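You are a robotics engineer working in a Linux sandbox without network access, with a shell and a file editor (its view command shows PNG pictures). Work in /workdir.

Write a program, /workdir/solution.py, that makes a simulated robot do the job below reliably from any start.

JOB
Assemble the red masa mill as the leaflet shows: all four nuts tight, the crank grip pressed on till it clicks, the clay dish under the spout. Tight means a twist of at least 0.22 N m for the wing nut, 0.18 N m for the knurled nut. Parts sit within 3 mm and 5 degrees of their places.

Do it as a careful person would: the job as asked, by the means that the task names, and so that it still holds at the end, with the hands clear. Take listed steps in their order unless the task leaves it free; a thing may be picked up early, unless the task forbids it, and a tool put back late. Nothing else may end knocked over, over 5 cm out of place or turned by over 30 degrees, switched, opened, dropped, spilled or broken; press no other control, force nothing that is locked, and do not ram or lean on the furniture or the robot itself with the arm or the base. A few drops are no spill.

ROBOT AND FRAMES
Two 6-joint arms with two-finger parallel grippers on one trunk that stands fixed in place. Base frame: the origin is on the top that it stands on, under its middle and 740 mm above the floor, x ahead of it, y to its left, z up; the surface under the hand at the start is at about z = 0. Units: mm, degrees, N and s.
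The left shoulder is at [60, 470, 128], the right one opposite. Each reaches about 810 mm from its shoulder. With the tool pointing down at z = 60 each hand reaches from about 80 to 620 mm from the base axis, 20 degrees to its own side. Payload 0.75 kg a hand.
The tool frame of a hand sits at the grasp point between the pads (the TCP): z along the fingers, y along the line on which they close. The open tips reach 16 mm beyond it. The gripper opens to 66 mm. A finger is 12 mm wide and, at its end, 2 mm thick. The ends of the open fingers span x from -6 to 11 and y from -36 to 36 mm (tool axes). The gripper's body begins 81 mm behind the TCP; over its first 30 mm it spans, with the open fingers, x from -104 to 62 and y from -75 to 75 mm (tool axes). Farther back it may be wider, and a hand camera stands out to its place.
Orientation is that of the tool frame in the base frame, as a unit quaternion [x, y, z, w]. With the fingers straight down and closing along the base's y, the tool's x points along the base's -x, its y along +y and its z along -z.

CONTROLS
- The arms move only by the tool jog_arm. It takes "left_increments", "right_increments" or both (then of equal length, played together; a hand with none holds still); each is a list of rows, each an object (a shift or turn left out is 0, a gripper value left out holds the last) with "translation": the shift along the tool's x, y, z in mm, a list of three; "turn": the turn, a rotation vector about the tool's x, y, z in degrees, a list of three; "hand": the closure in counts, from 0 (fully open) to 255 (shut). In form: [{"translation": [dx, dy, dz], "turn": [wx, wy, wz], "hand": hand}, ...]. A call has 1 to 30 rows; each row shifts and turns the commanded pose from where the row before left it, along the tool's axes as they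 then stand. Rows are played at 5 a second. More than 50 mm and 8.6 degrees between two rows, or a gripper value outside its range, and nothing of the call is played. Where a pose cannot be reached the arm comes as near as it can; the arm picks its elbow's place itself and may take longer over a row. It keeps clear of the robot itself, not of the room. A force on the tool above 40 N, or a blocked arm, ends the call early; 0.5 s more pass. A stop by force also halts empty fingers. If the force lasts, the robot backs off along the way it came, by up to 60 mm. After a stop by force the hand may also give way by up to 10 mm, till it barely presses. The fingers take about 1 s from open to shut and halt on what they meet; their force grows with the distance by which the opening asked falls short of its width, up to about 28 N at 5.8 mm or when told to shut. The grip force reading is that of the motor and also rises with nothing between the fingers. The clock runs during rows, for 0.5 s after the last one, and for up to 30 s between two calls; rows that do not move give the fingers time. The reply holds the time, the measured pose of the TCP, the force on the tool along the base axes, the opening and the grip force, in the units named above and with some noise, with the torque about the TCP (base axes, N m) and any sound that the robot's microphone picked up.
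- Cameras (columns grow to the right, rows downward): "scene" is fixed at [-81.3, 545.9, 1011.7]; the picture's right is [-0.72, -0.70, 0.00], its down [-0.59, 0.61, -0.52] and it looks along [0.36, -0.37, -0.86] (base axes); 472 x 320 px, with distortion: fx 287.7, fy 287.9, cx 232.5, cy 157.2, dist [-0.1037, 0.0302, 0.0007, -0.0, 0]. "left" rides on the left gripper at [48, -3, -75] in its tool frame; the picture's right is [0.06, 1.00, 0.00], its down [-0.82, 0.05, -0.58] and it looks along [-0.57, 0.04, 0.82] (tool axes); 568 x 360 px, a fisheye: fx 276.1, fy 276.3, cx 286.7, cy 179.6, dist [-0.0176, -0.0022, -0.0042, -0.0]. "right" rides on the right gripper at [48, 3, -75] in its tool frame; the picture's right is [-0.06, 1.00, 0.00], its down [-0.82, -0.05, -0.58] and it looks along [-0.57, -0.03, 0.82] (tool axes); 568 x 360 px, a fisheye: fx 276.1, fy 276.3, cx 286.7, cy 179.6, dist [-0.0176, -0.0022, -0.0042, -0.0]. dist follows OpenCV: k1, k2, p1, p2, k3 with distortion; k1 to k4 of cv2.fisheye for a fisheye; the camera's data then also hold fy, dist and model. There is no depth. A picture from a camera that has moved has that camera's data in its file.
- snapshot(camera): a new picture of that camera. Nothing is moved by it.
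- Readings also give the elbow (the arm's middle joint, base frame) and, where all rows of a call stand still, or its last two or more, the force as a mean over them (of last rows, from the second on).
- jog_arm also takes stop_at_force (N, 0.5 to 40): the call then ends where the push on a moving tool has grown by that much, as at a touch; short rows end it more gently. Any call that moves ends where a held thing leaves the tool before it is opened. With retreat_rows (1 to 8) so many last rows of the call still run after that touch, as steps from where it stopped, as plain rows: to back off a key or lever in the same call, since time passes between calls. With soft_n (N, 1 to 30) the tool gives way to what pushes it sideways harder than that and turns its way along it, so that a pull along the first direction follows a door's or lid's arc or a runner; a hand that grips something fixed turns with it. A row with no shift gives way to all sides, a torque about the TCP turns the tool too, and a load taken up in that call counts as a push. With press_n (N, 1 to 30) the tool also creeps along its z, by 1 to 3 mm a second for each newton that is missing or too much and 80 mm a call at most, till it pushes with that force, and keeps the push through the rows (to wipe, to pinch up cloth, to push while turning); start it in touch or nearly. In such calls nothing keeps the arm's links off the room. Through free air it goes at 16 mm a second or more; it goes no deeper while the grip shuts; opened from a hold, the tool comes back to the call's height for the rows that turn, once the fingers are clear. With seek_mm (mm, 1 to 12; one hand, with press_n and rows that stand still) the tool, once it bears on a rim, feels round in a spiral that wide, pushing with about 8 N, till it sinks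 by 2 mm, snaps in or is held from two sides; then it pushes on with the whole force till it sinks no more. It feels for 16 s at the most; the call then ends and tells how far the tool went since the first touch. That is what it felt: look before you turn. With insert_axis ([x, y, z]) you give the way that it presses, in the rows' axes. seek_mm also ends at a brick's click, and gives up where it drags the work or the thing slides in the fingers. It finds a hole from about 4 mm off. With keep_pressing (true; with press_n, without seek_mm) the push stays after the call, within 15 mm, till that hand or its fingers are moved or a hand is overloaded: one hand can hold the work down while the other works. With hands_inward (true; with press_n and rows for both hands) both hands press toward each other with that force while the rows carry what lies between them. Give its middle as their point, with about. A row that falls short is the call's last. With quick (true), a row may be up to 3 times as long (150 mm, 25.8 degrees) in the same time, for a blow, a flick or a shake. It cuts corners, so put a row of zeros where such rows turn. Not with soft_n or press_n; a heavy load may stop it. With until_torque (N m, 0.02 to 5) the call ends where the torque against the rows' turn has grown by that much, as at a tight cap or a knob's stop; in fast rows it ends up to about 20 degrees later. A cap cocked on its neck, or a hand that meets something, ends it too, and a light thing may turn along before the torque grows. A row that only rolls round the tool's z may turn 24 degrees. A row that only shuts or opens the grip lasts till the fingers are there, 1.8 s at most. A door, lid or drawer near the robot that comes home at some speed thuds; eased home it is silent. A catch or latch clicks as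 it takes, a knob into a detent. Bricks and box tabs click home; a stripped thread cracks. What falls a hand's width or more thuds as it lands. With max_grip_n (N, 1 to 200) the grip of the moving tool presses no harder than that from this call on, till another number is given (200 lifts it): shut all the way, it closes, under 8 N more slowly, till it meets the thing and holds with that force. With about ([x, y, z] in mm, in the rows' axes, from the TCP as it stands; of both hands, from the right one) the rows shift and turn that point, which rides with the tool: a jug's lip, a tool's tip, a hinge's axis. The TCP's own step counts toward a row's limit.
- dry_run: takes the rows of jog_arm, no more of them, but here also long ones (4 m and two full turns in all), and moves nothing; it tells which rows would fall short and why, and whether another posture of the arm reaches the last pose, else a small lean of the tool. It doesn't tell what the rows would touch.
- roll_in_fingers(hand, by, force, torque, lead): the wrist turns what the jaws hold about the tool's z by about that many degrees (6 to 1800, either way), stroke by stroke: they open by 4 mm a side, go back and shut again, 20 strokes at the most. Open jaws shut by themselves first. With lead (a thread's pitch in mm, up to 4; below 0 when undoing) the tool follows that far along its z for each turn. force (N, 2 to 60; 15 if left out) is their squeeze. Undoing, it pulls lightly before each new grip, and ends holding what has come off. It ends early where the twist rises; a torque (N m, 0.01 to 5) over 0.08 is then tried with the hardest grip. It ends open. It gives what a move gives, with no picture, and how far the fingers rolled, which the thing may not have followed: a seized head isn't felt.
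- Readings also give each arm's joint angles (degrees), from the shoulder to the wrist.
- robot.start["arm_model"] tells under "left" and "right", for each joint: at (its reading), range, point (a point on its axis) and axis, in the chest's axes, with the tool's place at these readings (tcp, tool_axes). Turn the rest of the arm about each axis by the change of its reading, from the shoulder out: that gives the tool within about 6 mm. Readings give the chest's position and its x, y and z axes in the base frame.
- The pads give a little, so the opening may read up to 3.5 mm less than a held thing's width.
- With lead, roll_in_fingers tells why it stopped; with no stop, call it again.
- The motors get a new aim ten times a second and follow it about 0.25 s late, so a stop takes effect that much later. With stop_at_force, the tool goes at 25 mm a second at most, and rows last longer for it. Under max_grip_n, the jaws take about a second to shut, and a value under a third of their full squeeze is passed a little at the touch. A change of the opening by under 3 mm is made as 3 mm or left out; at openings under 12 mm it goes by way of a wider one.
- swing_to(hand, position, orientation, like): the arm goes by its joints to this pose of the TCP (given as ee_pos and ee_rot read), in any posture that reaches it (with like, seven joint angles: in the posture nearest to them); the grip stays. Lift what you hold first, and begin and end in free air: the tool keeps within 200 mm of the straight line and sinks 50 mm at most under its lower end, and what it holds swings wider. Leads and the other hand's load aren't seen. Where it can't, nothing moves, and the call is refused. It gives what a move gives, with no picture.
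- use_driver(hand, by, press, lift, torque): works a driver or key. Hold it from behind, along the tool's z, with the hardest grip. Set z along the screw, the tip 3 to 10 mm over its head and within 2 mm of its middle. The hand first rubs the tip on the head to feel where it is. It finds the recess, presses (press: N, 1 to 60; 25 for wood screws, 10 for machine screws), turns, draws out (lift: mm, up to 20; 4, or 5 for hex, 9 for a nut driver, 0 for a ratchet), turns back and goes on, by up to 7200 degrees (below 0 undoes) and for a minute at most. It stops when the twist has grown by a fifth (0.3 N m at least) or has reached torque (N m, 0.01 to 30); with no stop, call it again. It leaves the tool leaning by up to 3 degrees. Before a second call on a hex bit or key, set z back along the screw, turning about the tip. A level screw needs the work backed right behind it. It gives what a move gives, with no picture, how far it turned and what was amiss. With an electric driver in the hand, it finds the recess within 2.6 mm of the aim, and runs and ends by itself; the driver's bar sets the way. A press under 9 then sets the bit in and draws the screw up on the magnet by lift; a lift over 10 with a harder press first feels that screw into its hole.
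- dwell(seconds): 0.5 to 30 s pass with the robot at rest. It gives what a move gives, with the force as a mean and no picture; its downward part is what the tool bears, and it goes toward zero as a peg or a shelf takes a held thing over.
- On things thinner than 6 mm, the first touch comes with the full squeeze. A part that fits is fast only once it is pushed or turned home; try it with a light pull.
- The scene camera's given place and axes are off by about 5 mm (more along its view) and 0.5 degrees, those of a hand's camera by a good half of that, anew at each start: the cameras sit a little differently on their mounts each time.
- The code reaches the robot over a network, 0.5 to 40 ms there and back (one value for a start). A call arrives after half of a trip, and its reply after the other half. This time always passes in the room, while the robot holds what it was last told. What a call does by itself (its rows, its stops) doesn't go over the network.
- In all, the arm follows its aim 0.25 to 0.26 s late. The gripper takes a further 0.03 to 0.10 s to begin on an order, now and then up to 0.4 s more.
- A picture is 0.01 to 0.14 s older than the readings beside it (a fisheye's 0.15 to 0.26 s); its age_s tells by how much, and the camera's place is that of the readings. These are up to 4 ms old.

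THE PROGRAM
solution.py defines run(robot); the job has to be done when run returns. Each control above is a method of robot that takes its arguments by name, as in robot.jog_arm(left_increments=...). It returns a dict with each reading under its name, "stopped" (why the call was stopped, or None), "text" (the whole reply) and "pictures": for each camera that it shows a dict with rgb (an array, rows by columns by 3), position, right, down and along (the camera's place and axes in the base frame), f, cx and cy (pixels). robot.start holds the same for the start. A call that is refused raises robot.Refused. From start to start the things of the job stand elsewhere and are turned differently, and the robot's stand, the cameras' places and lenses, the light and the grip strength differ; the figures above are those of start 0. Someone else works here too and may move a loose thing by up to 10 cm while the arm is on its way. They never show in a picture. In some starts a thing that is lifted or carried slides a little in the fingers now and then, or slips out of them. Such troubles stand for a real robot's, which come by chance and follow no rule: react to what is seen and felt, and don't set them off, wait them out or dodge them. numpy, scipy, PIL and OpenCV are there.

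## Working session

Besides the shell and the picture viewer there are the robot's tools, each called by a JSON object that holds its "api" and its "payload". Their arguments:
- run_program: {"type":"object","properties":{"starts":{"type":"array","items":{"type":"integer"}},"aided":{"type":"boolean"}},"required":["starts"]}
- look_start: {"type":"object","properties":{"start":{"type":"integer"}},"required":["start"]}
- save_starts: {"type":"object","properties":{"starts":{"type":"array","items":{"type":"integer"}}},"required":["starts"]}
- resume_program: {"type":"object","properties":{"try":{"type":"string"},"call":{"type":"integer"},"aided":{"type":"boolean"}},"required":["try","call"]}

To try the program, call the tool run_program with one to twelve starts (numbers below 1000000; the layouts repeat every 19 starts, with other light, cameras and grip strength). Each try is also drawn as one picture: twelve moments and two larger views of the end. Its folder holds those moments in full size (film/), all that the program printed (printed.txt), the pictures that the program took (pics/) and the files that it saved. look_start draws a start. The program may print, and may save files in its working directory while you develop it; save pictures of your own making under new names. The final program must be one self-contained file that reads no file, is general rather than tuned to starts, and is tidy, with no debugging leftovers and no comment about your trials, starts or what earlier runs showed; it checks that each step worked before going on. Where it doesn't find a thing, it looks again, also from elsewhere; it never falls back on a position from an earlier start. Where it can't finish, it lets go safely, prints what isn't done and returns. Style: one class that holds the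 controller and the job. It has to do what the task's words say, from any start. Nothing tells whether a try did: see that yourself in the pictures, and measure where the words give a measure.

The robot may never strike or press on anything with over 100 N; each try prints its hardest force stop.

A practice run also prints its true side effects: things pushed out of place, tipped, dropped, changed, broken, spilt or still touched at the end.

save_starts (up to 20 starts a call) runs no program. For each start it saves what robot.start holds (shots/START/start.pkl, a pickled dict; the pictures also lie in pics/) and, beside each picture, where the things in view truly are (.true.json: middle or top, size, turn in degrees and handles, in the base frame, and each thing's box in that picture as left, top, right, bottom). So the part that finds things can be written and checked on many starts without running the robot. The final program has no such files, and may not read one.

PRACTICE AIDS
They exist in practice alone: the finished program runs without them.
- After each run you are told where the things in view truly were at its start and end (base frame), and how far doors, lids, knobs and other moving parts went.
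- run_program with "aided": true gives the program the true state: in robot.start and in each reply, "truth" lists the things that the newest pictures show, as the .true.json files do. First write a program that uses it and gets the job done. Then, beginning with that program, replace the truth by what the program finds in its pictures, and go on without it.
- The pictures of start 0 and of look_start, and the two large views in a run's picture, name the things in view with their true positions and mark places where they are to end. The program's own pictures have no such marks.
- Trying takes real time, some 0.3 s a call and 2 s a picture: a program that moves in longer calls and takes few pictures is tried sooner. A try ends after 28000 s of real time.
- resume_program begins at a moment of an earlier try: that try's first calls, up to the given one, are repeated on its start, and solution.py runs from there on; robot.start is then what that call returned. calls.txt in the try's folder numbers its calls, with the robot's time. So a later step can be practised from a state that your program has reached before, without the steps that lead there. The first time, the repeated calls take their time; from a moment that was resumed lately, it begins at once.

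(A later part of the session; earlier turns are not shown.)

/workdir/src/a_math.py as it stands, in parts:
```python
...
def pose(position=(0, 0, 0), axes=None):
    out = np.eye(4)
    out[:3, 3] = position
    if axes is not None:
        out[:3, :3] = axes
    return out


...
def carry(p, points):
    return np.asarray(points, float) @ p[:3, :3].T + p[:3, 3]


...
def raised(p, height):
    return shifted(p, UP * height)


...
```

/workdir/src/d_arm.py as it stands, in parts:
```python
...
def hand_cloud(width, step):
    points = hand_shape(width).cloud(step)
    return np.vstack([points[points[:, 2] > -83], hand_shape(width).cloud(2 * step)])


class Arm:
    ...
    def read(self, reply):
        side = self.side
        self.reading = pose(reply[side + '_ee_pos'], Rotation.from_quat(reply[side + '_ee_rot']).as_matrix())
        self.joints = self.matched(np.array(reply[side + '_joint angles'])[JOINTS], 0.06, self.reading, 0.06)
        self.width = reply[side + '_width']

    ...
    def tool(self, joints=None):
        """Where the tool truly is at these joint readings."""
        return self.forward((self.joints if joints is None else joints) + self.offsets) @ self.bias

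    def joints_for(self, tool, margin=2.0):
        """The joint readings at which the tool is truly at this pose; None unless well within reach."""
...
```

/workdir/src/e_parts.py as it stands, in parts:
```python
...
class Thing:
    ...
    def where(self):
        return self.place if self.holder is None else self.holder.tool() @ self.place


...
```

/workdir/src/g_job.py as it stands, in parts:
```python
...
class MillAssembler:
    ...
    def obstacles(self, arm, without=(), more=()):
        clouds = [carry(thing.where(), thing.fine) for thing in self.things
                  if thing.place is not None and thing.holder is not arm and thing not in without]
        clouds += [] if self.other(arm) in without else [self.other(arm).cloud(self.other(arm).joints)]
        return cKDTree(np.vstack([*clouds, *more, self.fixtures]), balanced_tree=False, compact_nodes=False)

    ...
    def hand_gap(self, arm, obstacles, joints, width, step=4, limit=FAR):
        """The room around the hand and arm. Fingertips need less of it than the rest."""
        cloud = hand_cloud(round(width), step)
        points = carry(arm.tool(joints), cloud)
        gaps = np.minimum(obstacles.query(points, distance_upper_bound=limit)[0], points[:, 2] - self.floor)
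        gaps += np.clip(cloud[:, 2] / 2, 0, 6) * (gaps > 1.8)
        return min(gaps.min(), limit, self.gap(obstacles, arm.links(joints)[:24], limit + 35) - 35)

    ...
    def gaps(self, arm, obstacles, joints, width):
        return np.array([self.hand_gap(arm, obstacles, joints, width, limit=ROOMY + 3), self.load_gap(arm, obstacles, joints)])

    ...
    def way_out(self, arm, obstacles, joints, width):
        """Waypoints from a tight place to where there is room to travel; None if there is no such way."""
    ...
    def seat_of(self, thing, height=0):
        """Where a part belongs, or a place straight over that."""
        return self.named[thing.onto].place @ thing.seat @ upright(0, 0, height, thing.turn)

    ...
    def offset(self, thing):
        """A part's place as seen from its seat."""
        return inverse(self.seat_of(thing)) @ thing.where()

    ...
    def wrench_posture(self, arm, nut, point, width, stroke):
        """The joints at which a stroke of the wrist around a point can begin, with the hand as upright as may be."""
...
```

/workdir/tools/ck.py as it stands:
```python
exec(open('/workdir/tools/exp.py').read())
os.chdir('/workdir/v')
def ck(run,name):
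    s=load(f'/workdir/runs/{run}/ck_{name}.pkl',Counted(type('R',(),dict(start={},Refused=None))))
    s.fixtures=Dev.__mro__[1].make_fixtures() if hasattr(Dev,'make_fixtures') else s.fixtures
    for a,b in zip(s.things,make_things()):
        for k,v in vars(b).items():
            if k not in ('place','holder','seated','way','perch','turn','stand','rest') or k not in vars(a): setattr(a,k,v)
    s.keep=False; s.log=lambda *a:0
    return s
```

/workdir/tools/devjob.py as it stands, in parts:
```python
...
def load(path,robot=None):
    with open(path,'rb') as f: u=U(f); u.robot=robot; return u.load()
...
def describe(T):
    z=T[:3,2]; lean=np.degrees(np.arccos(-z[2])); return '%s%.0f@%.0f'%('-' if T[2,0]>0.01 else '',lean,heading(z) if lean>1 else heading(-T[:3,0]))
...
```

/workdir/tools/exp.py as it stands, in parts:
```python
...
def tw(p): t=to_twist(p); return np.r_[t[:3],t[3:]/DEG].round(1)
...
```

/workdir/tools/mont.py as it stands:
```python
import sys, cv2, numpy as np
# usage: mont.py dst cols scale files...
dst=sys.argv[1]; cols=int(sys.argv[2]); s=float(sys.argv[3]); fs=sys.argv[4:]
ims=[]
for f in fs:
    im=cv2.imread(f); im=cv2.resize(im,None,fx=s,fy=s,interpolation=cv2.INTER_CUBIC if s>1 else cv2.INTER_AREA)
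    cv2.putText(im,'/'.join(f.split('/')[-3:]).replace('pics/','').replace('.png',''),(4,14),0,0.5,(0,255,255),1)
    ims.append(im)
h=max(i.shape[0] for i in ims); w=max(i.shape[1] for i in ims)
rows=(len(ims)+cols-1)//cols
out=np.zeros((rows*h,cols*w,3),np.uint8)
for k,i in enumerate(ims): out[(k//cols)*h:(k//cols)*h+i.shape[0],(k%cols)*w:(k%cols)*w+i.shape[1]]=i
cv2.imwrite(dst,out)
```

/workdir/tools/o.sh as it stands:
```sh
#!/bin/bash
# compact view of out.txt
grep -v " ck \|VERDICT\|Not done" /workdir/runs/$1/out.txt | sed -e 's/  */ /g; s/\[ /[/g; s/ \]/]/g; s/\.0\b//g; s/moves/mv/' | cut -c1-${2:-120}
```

View /workdir/v/a.png

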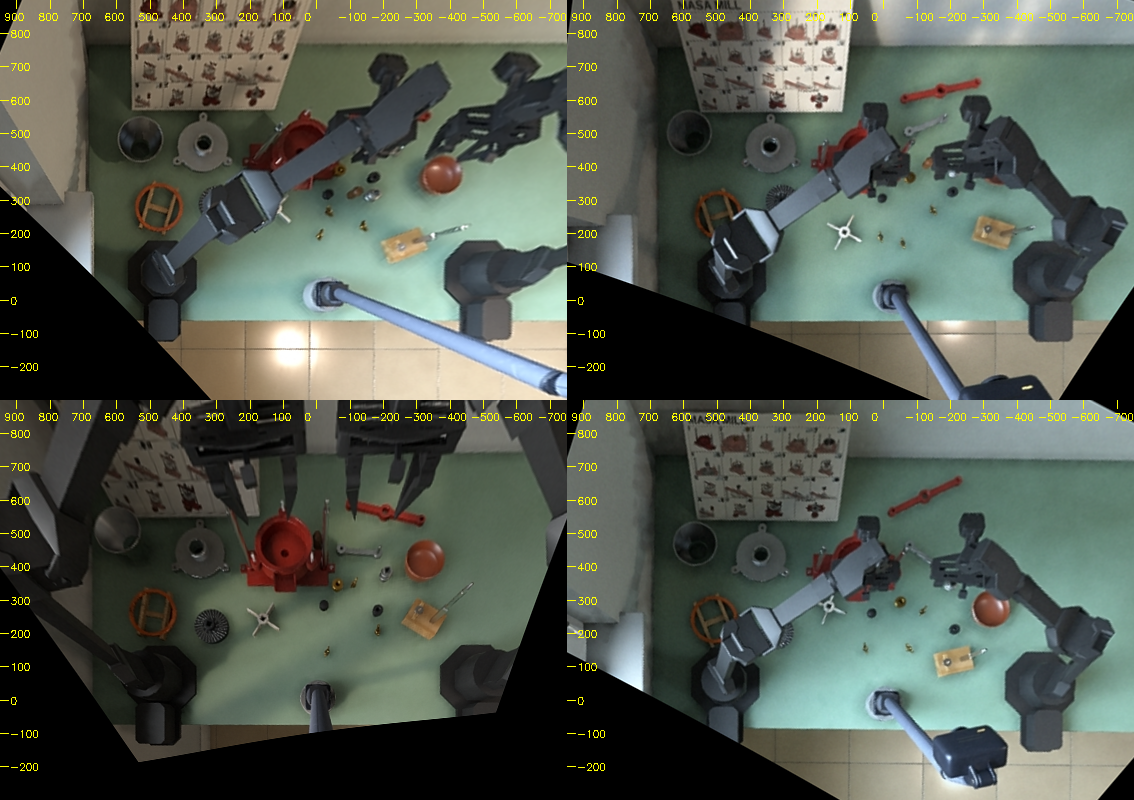

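```bash
cd /workdir; grep -n "snapshot" runs/051_start7/calls.txt | sed -n '60,95p' | cut -c1-80 | head -40; ls runs/051_start7/pics | grep png | tail -50 | tr '\n' ' '
```

```text
237:237 388.7 s snapshot
238:238 388.8 s snapshot
248:248 400.2 s snapshot
249:249 400.3 s snapshot
268:268 420.0 s snapshot
269:269 420.0 s snapshot
273:273 438.6 s snapshot
280:280 447.1 s snapshot
283:283 455.9 s snapshot
284:284 455.9 s snapshot
298:298 473.0 s snapshot
299:299 473.1 s snapshot
303:303 486.1 s snapshot
308:308 492.9 s snapshot
311:311 504.1 s snapshot
312:312 504.2 s snapshot
317:317 511.7 s snapshot
318:318 511.7 s snapshot
328:328 521.3 s snapshot
329:329 521.4 s snapshot
362:362 555.3 s snapshot
363:363 555.4 s snapshot
402:402 594.4 s snapshot
403:403 594.4 s snapshot
438:438 631.4 s snapshot
439:439 631.5 s snapshot
475:475 667.7 s snapshot
476:476 667.8 s snapshot
517:517 711.2 s snapshot
518:518 711.3 s snapshot
523:523 719.3 s snapshot
524:524 719.3 s snapshot
528:528 723.5 s snapshot
529:529 723.5 s snapshot
560:560 755.1 s snapshot
561:561 755.1 s snapshot
264_left.png 265_right.png 270_left.png 271_right.png 281_left.png 282_right.png 302_left.png 303_right.png 308_left.png 315_left.png 319_left.png 320_right.png 334_left.png 335_right.png 340_left.png 345_left.png 348_left.png 349_right.png 355_left.png 356_right.png 366_left.png 367_right.png 401_left.png 402_right.png 442_left.png 443_right.png 480_left.png 481_right.png 518_left.png 519_right.png 561_left.png 562_right.png 567_left.png 568_right.png 572_left.png 573_right.png 605_left.png 606_right.png 637_left.png 638_right.png 682_left.png 683_right.png 720_left.png 721_right.png 758_left.png 766_left.png 775_left.png 783_left.png 784_right.png 785_scene.png 
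```

```bash
cd /workdir; python3 tools/mont.py v/a.png 2 1.2 runs/051_start7/pics/366_left.png runs/051_start7/pics/367_right.png runs/051_start7/fits/0328_upper_plate.jpg runs/051_start7/fits/0329_upper_plate.jpg
```

```text
(no output)
```

View /workdir/v/a.png

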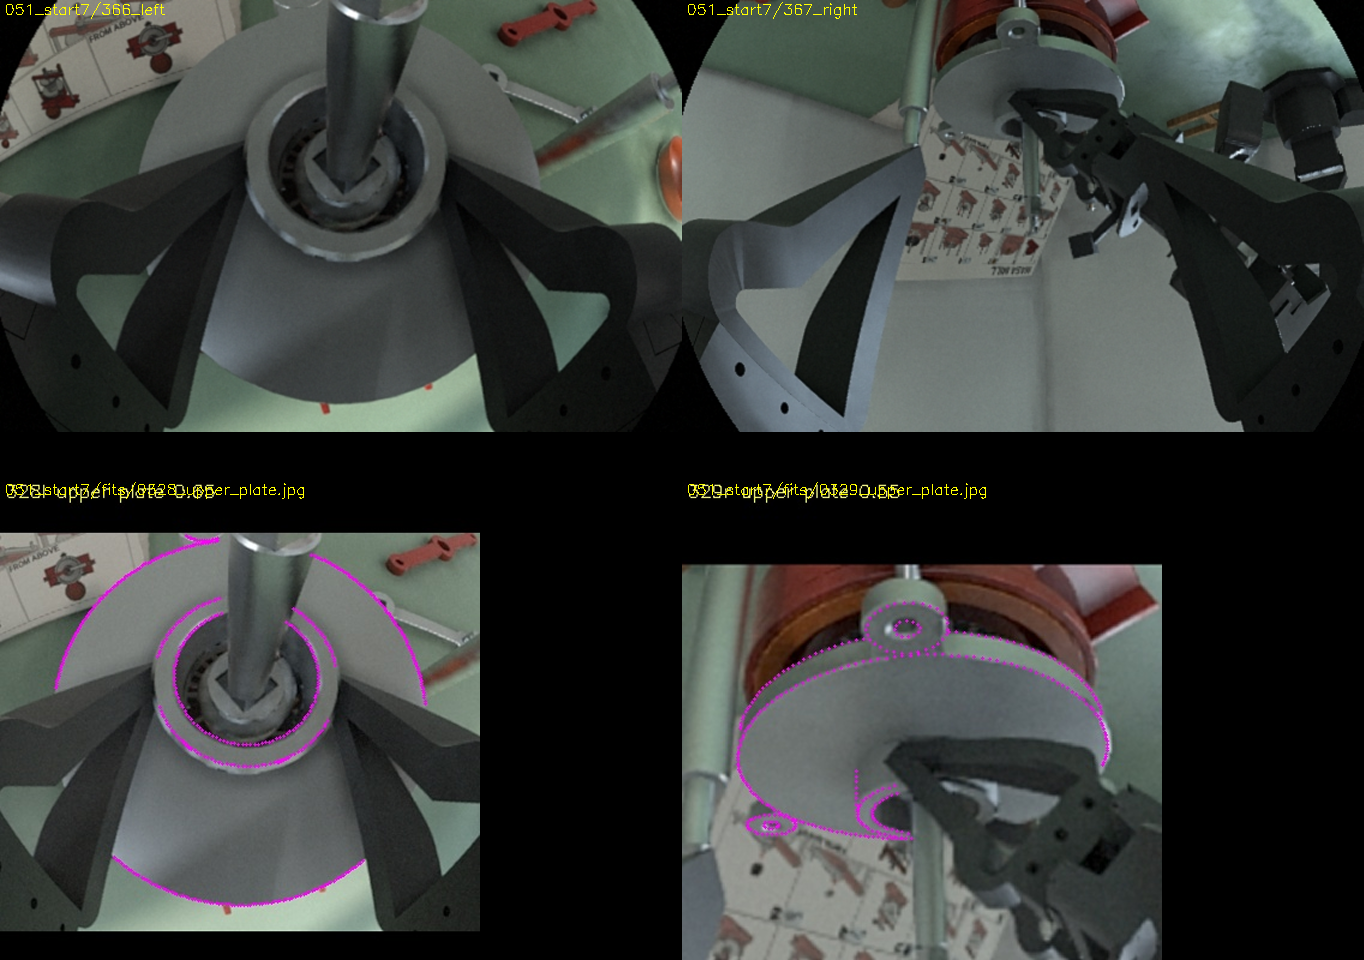

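```bash
cd /workdir; for n in 0 1 2 5 6 8 9 10; do echo "== $n"; tools/o.sh 051_start$n 110 | awk '/wing nut \[/{p=1} /hopper/{p=0} p' | grep -v "RECOVER\|Trouble\|twist\|down" | head -12; done
```

```text
== 0
[309 497s] wing nut [245. -19.] l 4.6 10@-158 -> 10@-44 drop 0 
[331 536s] gate 12 mv 4 [-0.4 -0.4 6.6 0.1 0.2 -0.3]
[336 539s] inspect True [-0.5 -0.2 7.8 0.5 -0.3 -0.1] [([482, 90], [110, 129], 135, 0)]
== 1
[329 519s] wing nut [169. 26.] l 5.8 20@-168 -> 20@-30 drop 0 
[356 561s] gate 12 mv 9 [-0.4 -0. 6.2 0.3 0.2 -0.1]
[361 566s] inspect True [-1.6 -0. 6.1 -0.1 -0.1 -1.] [([482, 90], [110, 129], 150, 0)]
[361 566s] wing nut [247. -127.] l 7.2 20@-118 -> 20@-60 drop 0 
[385 604s] gate 12 mv 6 [-0.9 -0.4 9. -0.2 0.2 0.1]
[391 609s] inspect True [0.9 0.2 6.2 -0.3 0.7 -2.6] [([352, 165], [110, 129], 88, 0)]
[391 609s] wing nut [150. -36.] r 9.5 20@176 -> 20@30 drop 0 
[499 728s] gate 12 mv 73 [0.7 0.7 6.3 0. 0.3 0.1]
[504 731s] inspect True [0.1 0.9 5.7 -0.3 0.3 0.1] [([352, 15], [110, 129], -135, 0)]
== 2
[314 489s] wing nut [215. -107.] l 5.8 20@-133 -> 20@-29 drop 0 
[344 534s] gate 12 mv 10 [-0. -0.4 6.9 0.1 -0.1 0.1]
[349 538s] inspect True [-0.5 0.1 7.2 0.1 0.6 -1.] [([482, 90], [110, 129], 134, 0)]
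[349 538s] wing nut [219. -181.] l 12 40@-126 -> 40@-14 drop 0 
[405 611s] gate 12 mv 35 [0.4 -0.7 6.8 -0.1 0.4 0.1]
[410 614s] inspect True [-0. -0.3 5.7 -0.4 0.2 1.9] [([351, 165], [110, 129], 143, 0)]
[410 614s] wing nut [198. -30.] l 4.8 -10@177 -> -10@16 drop 0 
[414 624s] wing nut [199. -31.] l 4.8 -10@169 -> -10@16 drop 0 
[437 655s] gate 12 mv 10 [-0.4 1.5 8. 0.6 0.2 -0.1]
[442 658s] inspect True [0.9 0.9 5.7 -0.3 0.1 -0.5] [([351, 15], [110, 129], -165, 0)]
== 5
[325 514s] wing nut [206. -180.] r 11.9 0@-16 -> 0@45 drop 0 stage [240. 40.]
[343 561s] wing nut [240. 40.] l 5.6 10@-120 -> 10@-105 drop 0 
[470 719s] gate 12 mv 104 [1.3 -1.5 7.2 -0.2 0.1 -0.1]
[475 722s] inspect True [-0.1 -1. 5.8 -0.1 0.1 1.3] [([482, 90], [110, 129], 77, 0)]
== 6
[293 476s] wing nut [249. 7.] l 4.6 10@-149 -> 10@-45 drop 0 
[345 544s] gate 12 mv 35 [0.3 0.6 8.6 -0. 0.5 0.1]
[350 547s] inspect True [0.2 -0.1 6.3 0.4 0.3 0.6] [([482, 90], [110, 129], 136, 0)]
== 8
== 9
[320 499s] wing nut [131. 35.] l 5.8 20@-157 -> 20@-90 drop 0 
[335 521s] wing nut [129. 33.] l 5.8 20@-156 -> 20@-90 drop 0 
[338 524s] FIND wing nut
[364 568s] found [187.5 -44.2 -0.4] yaw 31.9 tilt 0
[364 568s] wing nut [187. -44.] l 4.6 10@-148 -> 10@-46 drop 0 
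[404 621s] gate 12 mv 13 [-1.9 -0.6 7.3 0.1 0.5 -0.1]
[409 624s] inspect True [-0.2 -0.6 6.7 1.3 0.8 -2.1] [([482, 90], [110, 129], 133, 0)]
[409 624s] wing nut [239. -187.] l 11.2 40@-112 -> 40@-0 drop 0 
[442 673s] gate 12 mv 18 [-1.2 -2. 7.1 -0.4 0.1 -0.5]
[447 677s] inspect True [0. -0.8 7.4 0.5 0.8 5.5] [([351, 165], [110, 129], 164, 0)]
== 10
[453 631s] wing nut [247. -154.] l 7.4 30@-119 -> 30@-105 drop 0 
[472 666s] gate 12 mv 2 [-1.8 -1.2 7.4 -0.8 0.5 -0.1]
[477 669s] inspect True [0.6 -1.2 6.5 -0.2 1. 5.] [([482, 90], [110, 129], 66, 0)]
```

```bash
cd /workdir; tools/o.sh 051_start3 150 | head -20; awk -F'[][ ]' '$2>=44 && $2<=66' runs/051_start3/log.txt | sed -e 's/  */ /g; s/\[ /[/g' | cut -c1-250 | head -24; sed -n 50,62p runs/051_start3/calls.txt | cut -c1-200
```

```text
[44 80s] bronze bush [175. 49.] l 2.1 10@-150 -> 10@-14 drop 0 
Trouble: the left arm stopped: stopped in row 8 (left hand): the held thing left the tool; the commanded pose is now the measured one
[55 120s] RECOVER False [(0, 'bronze bush'), (66, None)]
[59 124s] FIND bronze bush
[83 165s] found [233.7 138.3 -0.4] yaw -0 tilt 0
[83 165s] bronze bush [234. 138.] l 1.7 0@-150 -> 0@-29 drop 0 
[86 174s] FIND bronze bush
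Trouble: the bronze bush is nowhere to be seen
[114 222s] RECOVER True [(42.9, None), (66, None)]
[118 227s] FIND bronze bush
Trouble: the bronze bush is nowhere to be seen
[142 267s] RECOVER False [(53.1, None), (66, None)]
[146 271s] FIND bronze bush
Trouble: the bronze bush is nowhere to be seen
[170 312s] RECOVER True [(63, None), (66, None)]
[174 317s] FIND bronze bush
Trouble: the bronze bush is nowhere to be seen
[198 356s] RECOVER True [(66, None), (66, None)]
[44 80s] fit 44 r mill OK sup 0.59 n 724 sur 0.7 d [1.1 0.6 -0. 0. -0. -0.1] dist 443
[44 80s] fit 5 r mill OK sup 0.62 n 467 sur 0.4 d [0.1 1.4 1.3 0.3 -0.1 0.3] dist 430
[44 80s] fit 7 r mill OK sup 0.60 n 605 sur 1.9 d [-2.1 -0.2 -0.4 -0.1 0.2 -0.3] dist 433
[44 80s] fit 9 r mill OK sup 0.67 n 436 sur 1.6 d [-1.9 -1.1 1.5 0.1 0. -0. ] dist 442
[44 80s] fit 11 r mill hidden
[44 80s] fit 13 r mill OK sup 0.62 n 469 sur 0.7 d [0.2 1. 0.3 0. 0.1 -0. ] dist 567
[44 80s] fit 16 l mill OK sup 0.66 n 258 sur 0.5 d [4. -1.1 -3.2 0.3 -0.2 0.1] dist 543
[44 80s] fit 18 l mill OK sup 0.53 n 95 sur 1.1 d [1. 1.8 -0.7 0.2 -0.1 0.2] dist 538
[44 80s] fit 20 l mill OK sup 0.60 n 431 sur 1.2 d [-0.8 0.6 -0.7 0.1 -0. 0.2] dist 410
[44 80s] fit 22 l mill OK sup 0.53 n 727 sur 1.5 d [-0.6 -1. -2.4 0.1 0.1 -0.2] dist 435
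[44 80s] fit 24 l mill OK sup 0.50 n 686 sur 1.2 d [1.3 0.4 0. 0. 0. -0.1] dist 385
[44 80s] fit 26 l mill OK sup 0.58 n 821 sur 0.9 d [0.5 -0. -0.2 0.1 0. -0.2] dist 353
[44 80s] fit 28 l mill OK sup 0.58 n 701 sur 1.6 d [1.1 -1.2 -0.1 0.1 -0.2 0. ] dist 378
[44 80s] fit 30 l mill OK sup 0.57 n 701 sur 2.4 d [1.4 1.4 -0.6 0.3 -0. 0.1] dist 327
[44 80s] fit 33 l mill OK sup 0.58 n 825 sur 1.0 d [0.7 -0.8 -0.8 0. -0. -0. ] dist 354
[44 80s] fit 35 l mill OK sup 0.61 n 724 sur 0.7 d [0.2 0.2 -0.6 0. -0. 0.1] dist 338
[44 80s] fit 38 r mill OK sup 0.59 n 696 sur 1.3 d [-0.2 0.5 -1.4 0.1 0.1 -0. ] dist 399
[44 80s] fit 40 r mill OK sup 0.62 n 697 sur 2.5 d [2.8 -0.5 -0.8 0.1 -0. -0.3] dist 429
[44 80s] fit 42 r mill OK sup 0.55 n 689 sur 2.1 d [-1. -0.3 -2.2 -0.2 0.3 -0. ] dist 444
[44 80s] fit 44 r mill OK sup 0.57 n 714 sur 0.4 d [0.4 0.4 -0.5 -0. 0.1 -0.1] dist 442
[44 80s] fit 5 r mill OK sup 0.62 n 467 sur 0.5 d [1.2 0.1 0.3 0.1 -0.2 0.3] dist 430
[44 80s] fit 7 r mill OK sup 0.60 n 605 sur 1.4 d [-0.9 1. -0.3 0. 0.2 -0.3] dist 433
[44 80s] fit 9 r mill OK sup 0.67 n 434 sur 1.4 d [-1.4 -0.7 0.9 0.1 0. -0. ] dist 442
[44 80s] fit 11 r mill hidden
50 113.6 s jog_arm
51 114.7 s jog_arm
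52 116.7 s jog_arm
53 116.7 s snapshot
54 119.6 s jog_arm
55 120.3 s swing_to
56 121.1 s swing_to
57 122.0 s jog_arm
58 122.8 s swing_to
59 123.6 s jog_arm
60 128.1 s jog_arm
61 132.2 s jog_arm
62 132.2 s snapshot
```

```bash
cd /workdir; cat > tools/d1.py <<'E'
exec(open('/workdir/tools/ck.py').read())
M=pickle.load(open('/workdir/runs/051_start3/moves.pkl','rb')); s=ck('051_start3','01')
for m in M:
    if 44<m[0]<60: a=s.left if m[1]=='left' else s.right; print(m[0],m[1],a.tool(m[2])[:3,3],'->',a.tool(m[8])[:3,3],m[10])
E
python3 tools/d1.py; cat runs/051_start3/printed.txt | head; ls runs/051_start3/pics | grep png | sed -n '24,34p' | tr '\n' ' '; grep -v "fit " runs/051_start3/log.txt | sed -n 1,12p | cut -c1-330
```

```text
45 right [ 237.24 -127.55  246.32] -> [ 310.78 -401.24  291.16] None
47 left [310.38 409.1  290.54] -> [179.78  51.17  73.88] None
49 left [178.86  51.78  73.92] -> [175.81  49.04  45.5 ] None
50 left [175.81  49.04  45.5 ] -> [173.19  47.7   31.81] None
52 left [171.89  47.16  31.87] -> [170.91  47.82  54.44] bronze bush
5 troubles; Not done: fitting the bronze bush; fitting the spindle; fitting the wiper; fitting the grinding plate; fitting / VERDICT [('bronze bush', [240.0, 137.0, 13.0], -9.0, 67, -7.0), ('mill spindle', [182.0, -322.0, 98.0], 7.0, 0 / 
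067_left.png 078_right.png 080_right.png 082_right.png 085_right.png 087_right.png 091_left.png 093_left.png 095_left.png 098_left.png 100_left.png [1 1s] swing_to None {} 
[2 2s] swing_to None {} 
[44 80s] # ck 01 call 44 cpu 26 real 127
[44 80s] # bronze bush [175.  49.] l 2.1 10@-150 -> 10@-14 drop 0.0 
[53 117s] held 29.7 [ 1.5  0.3  0.2 -1.9 -0.5  0.1]
[54 120s] jog_arm stopped in row 8 (left hand): the held thing left the tool; the commanded pose is now the measured one {"left joints allow a turn about the tool's z of": [130.0, -220.0]} left joints allow a turn about the tool's z of: [130.0, -220.0]|stopped in row 8 (left hand): the held thing left the tool; the commanded pos
[55 120s] swing_to None {} 
[55 120s] #  RECOVER False [(0.0, 'bronze bush'), (66.0, None)]
[56 121s] swing_to None {} 
[58 123s] swing_to None {} 
[59 124s] #  FIND bronze bush
[83 165s] #  found [233.7 138.3  -0.4] yaw -0.0 tilt 0.0
```

```bash
cd /workdir; cat > tools/d1.py <<'E'
exec(open('/workdir/tools/ck.py').read())
M=pickle.load(open('/workdir/runs/051_start3/moves.pkl','rb')); s=ck('051_start3','01')
for m in M:
    if 52<m[0]<62: a=s.left if m[1]=='left' else s.right; print(m[0],m[1],a.tool(m[2])[:3,3],'->',a.tool(m[8])[:3,3],m[10])
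E
python3 tools/d1.py; python3 tools/mont.py v/a.png 2 1.0 runs/051_start3/pics/0{65,67}_left.png runs/051_start3/pics/10[5-9]_left.png runs/051_start3/film/0[3-4]*; ls runs/051_start3/film
```

```text
60 left [247.67  41.55 164.56] -> [309.47 402.38 290.04] None
61 right [ 310.31 -402.52  294.91] -> [223.29 -68.4  228.36] None
00_0s.png
01_19s.png
02_36s.png
03_67s.png
04_110s.png
05_132s.png
06_159s.png
07_189s.png
08_225s.png
09_284s.png
10_338s.png
11_361s.png[ WARN:0@0.014] global loadsave.cpp:275 findDecoder imread_('runs/051_start3/pics/065_left.png'): can't open/read file: check file path/integrity
Traceback (most recent call last):
  File "/workdir/tools/mont.py", line 6, in <module>
    im=cv2.imread(f); im=cv2.resize(im,None,fx=s,fy=s,interpolation=cv2.INTER_CUBIC if s>1 else cv2.INTER_AREA)
                         ~~~~~~~~~~^^^^^^^^^^^^^^^^^^^^^^^^^^^^^^^^^^^^^^^^^^^^^^^^^^^^^^^^^^^^^^^^^^^^^^^^^^^^
cv2.error: OpenCV(4.12.0) /io/opencv/modules/imgproc/src/resize.cpp:4208: error: (-215:Assertion failed) !ssize.empty() in function 'resize'
```

View /workdir/v/a.png

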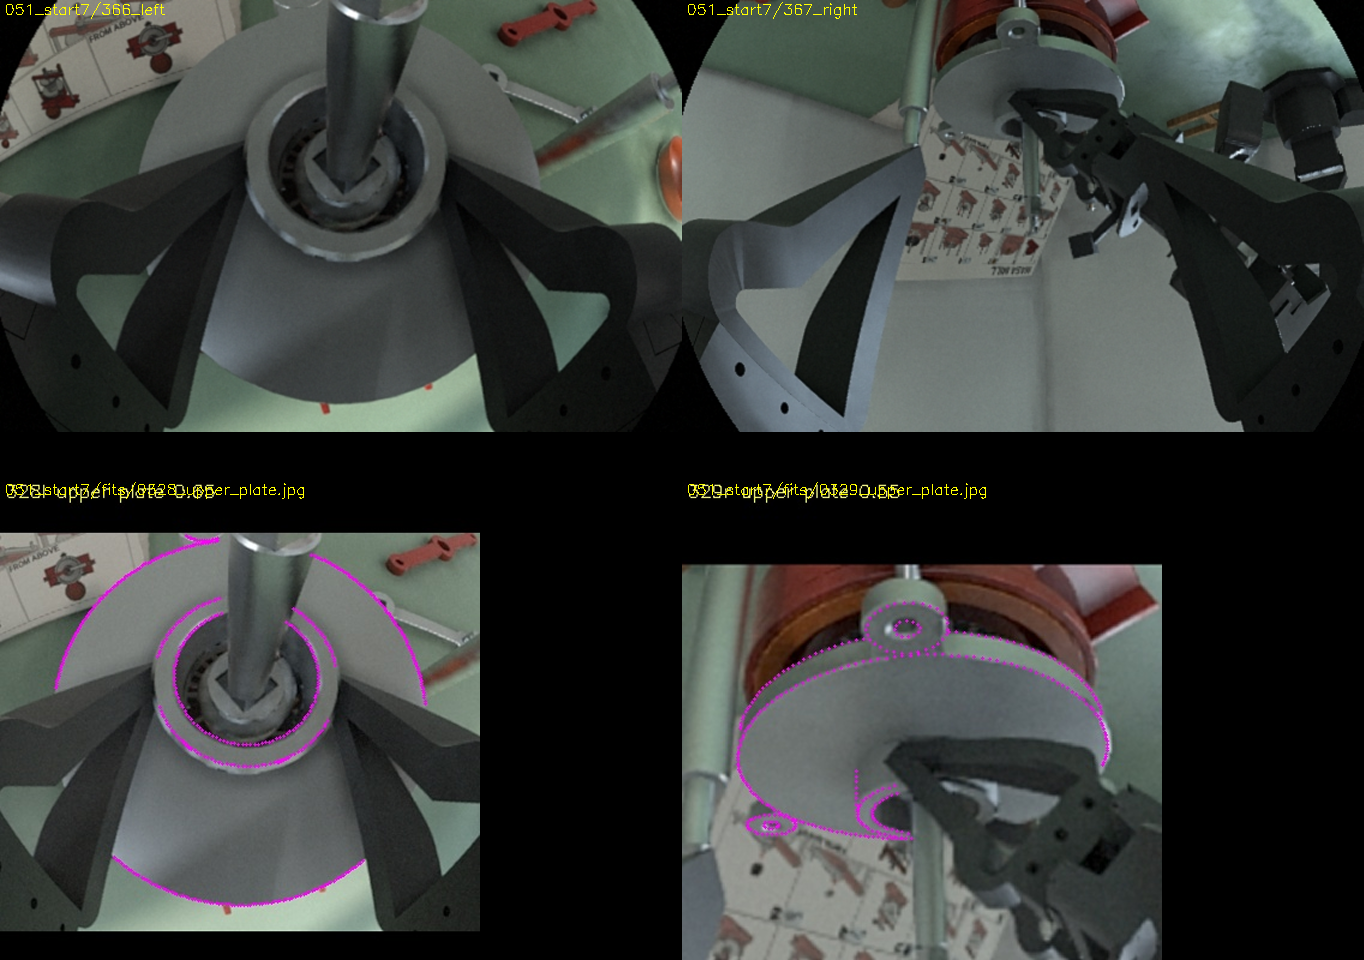

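```bash
cd /workdir; sed -i 's/^ims=\[\]/import os; print("missing",[f for f in fs if not os.path.exists(f)]); fs=[f for f in fs if os.path.exists(f)]; ims=[]/' tools/mont.py
tools/o.sh 051_start2 130 | tail -14 | head -6; tools/o.sh 051_start8 130 | sed -n 5,14p; grep " ck " runs/051_start{1,2,5,8,10}/out.txt | awk '{print $1,$4,$6}' | sed 's/runs.051_start//; s/.out.txt:[^ ]*//' | tr '\n' ';'
cat > tools/d1.py <<'E'
exec(open('/workdir/tools/ck.py').read())
s=ck('051_start2','12'); nut=s.things[10]; a=s.left
for t in s.things[2:12]: print(t.name,tw(s.offset(t)))
point=s.seat_of(nut,11)[:3,3]; q=s.wrench_posture(a,nut,point,42,220); T=a.tool(q); print(q,describe(T))
ob=s.obstacles(a); g=a.joints_for(T@pose((0,0,-26)),0); print(g,s.hand_gap(a,ob,g,42),s.way_out(a,ob,g,42) is None,s.way_out(a,ob,a.joints,42) is None,a.joints)
for way in (UP,-T[:3,2]): print([round(x[1],1) for x in s.leg(a,ob,g,42,way)])
print('F'); s=ck('051_start8','03'); a=[x for x in s.arms if x.load][0]; print(a.side,a.joints,describe(a.tool()),a.tool()[:3,3],tw(a.load.where()),s.named['block'].place[:3,3],s.gaps(a,s.obstacles(a),a.joints,a.width))
for h in range(0,60,10): print(h,a.joints_for(raised(a.tool(),h),-20))
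print(a.limits.T)
E
python3 tools/d1.py
```

```text
[437 655s] gate 12 mv 10 [-0.4 1.5 8. 0.6 0.2 -0.1]
[438 656s] down 4 [-0.6 1.7 6.5 0.6 0.2 -0.1] [2, -3.2, 2.4]
[442 658s] inspect True [0.9 0.9 5.7 -0.3 0.1 -0.5] [([351, 15], [110, 129], -165, 0)]
[477 745s] twist 0.34
Trouble: the left arm finds no clear way
[480 748s] RECOVER False [(41.9, None), (65.7, None)]
[70 149s] gate 12 mv 3 [0.5 -0.3 5.3 -0. 0. 0.1]
[71 150s] down -2 [0.1 -0.1 0.4 0. 0. 0.] [-1, 3.8, 9.8]
[75 153s] inspect True [-0. -0.9 1.3 -0.6 0.5 -0.] [([395, 90], [49, 71], 0, 0)]
[75 153s] spindle [189. -268.] l 6 65@-112 -> 65@27 drop 0 
Trouble: the left arm cannot reach along its way
[88 177s] RECOVER False [(13.6, 'spindle'), (66, None)]
Trouble: the left hand finds no way out
[89 177s] RECOVER True [(13.6, 'spindle'), (66, None)]
Trouble: the left hand finds no way out
[90 178s] RECOVER False [(13.6, 'spindle'), (66, None)]
1 01 43;1 02 75;1 03 112;1 04 154;1 05 200;1 06 248;1 07 280;1 08 329;1 09 361;1 10 391;1 11 504;1 12 535;1 13 565;1 14 609;1 15 646;1 16 670;1 17 695;1 18 733;1 19 752;1 20 769;1 21 802;2 01 43;2 02 70;2 03 102;2 04 144;2 05 192;2 06 237;2 07 266;2 08 314;2 09 349;2 10 410;2 11 442;2 12 480;2 13 500;5 01 45;5 02 79;5 03 112;5 04 154;5 05 198;5 06 248;5 07 277;5 08 325;5 09 475;5 10 495;8 01 44;8 02 75;8 03 92;10 01 43;10 02 71;10 03 110;10 04 154;10 05 207;10 06 254;10 07 285;10 08 453;10 09 477;10 10 493;bronze bush [-0.2 -1.6  0.7 -1.6  0.1  0.3]
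spindle [-0.2  0.7  1.5  0.1  0.1 -1.2]
wiper [-0.5 -0.1 -1.3 -0.6 -0.2 -0.8]
grinding plate [-0.6 -0.6  0.2  0.7 -0.2  0.9]
worm [-0.8  0.1 -1.2 -0.5  0.6 -0.2]
gasket [ 1.2  0.6  0.8  0.8 -0.1  0. ]
upper plate [ 0.2 -1.6  0.6  0.1  0.1  0.4]
wing nut [ 0.   0.   1.   0.  -0.  61.8]
wing nut [-0.  -0.3  5.7 -0.4  0.2  1.9]
wing nut [ 0.9  0.9  5.7 -0.3  0.1 -0.5]
[ 53.85   7.68 101.82 -15.78  60.11  50.  ] 16@0
[ 54.72   5.52  99.67 -15.4   64.48  49.72] 17.25494154299244 False False [41.36 44.56 36.8   6.78 95.71  9.49]
[np.float64(19.0)]
[np.float64(19.0)]
F
left [ 67.56  67.18  23.83  61.44  52.65 -66.28] 65@-115 [ 191.89 -255.64   96.21] [ 187.6 -263.6   12.6   -0.2    0.6 -114. ] [ 190.75 -266.11    1.52] [19.    4.11]
0 [ 67.57  67.14  23.93  61.48  52.62 -66.33]
10 [ 67.57  67.09  22.11  60.21  53.64 -64.32]
20 [ 67.57  67.45  19.48  58.74  54.92 -61.94]
30 [ 67.57  69.03  14.39  56.66  56.99 -58.43]
40 None
50 None
[[-175. -104.    2. -175. -105. -175.]
 [  76.   70.  150.  175.  126.  175.]]
```

```bash
cd /workdir; cat > tools/d1.py <<'E'
exec(open('/workdir/tools/ck.py').read())
s=ck('051_start7','08'); a=s.left; ob=s.obstacles(a)
print(a.joints,describe(a.tool()),tw(a.load.where()),s.gaps(a,ob,a.joints,a.width))
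for way in (UP,): print([round(x[1],1) for x in s.leg(a,ob,a.joints,a.width,way)])
for h in range(0,200,30):
    q=a.joints_for(raised(a.tool(),h),-20); print(h,q,q is not None and s.gaps(a,ob,q,a.width))
P=carry(a.tool(),hand_cloud(55,4)); d,i=ob.query(P); print(P[d.argmin()],ob.data[i[d.argmin()]])
P=carry(a.load.where(),a.load.coarse); d,i=ob.query(P); print(P[d.argmin()],ob.data[i[d.argmin()]])
print([(t.name,t.place[:2,3].round()) for t in s.things if t.name in('hopper','mill')])
E
python3 tools/d1.py
```

```text
[ 31.09  41.4   74.45 -29.84 102.49 -36.51] -46@107 [452.6 349.8  17.1  -0.3   0.6   1. ] [19.    4.66]
[]
0 [ 31.1   41.39  74.46 -29.83 102.48 -36.49] [19.    4.65]
30 [ 31.1   38.83  72.98 -30.25 106.01 -38.52] [19.    7.36]
60 [ 31.1   36.66  70.83 -30.84 109.75 -40.75] [19.   20.14]
90 [ 31.1   34.92  67.97 -31.66 113.71 -43.22] [19.   33.08]
120 [ 31.1   33.66  64.32 -32.77 117.89 -46.02] [19. 40.]
150 [ 31.1   32.98  59.74 -34.27 122.32 -49.24] [19. 40.]
180 [ 31.1   32.98  54.   -36.33 127.04 -53.09] [19. 40.]
[547.74 292.29  86.31] [570.34 295.    71.98]
[544.98 344.73  26.21] [545.6 345.   21.6]
[('mill', array([397.,  87.])), ('hopper', array([453., 544.]))]
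```

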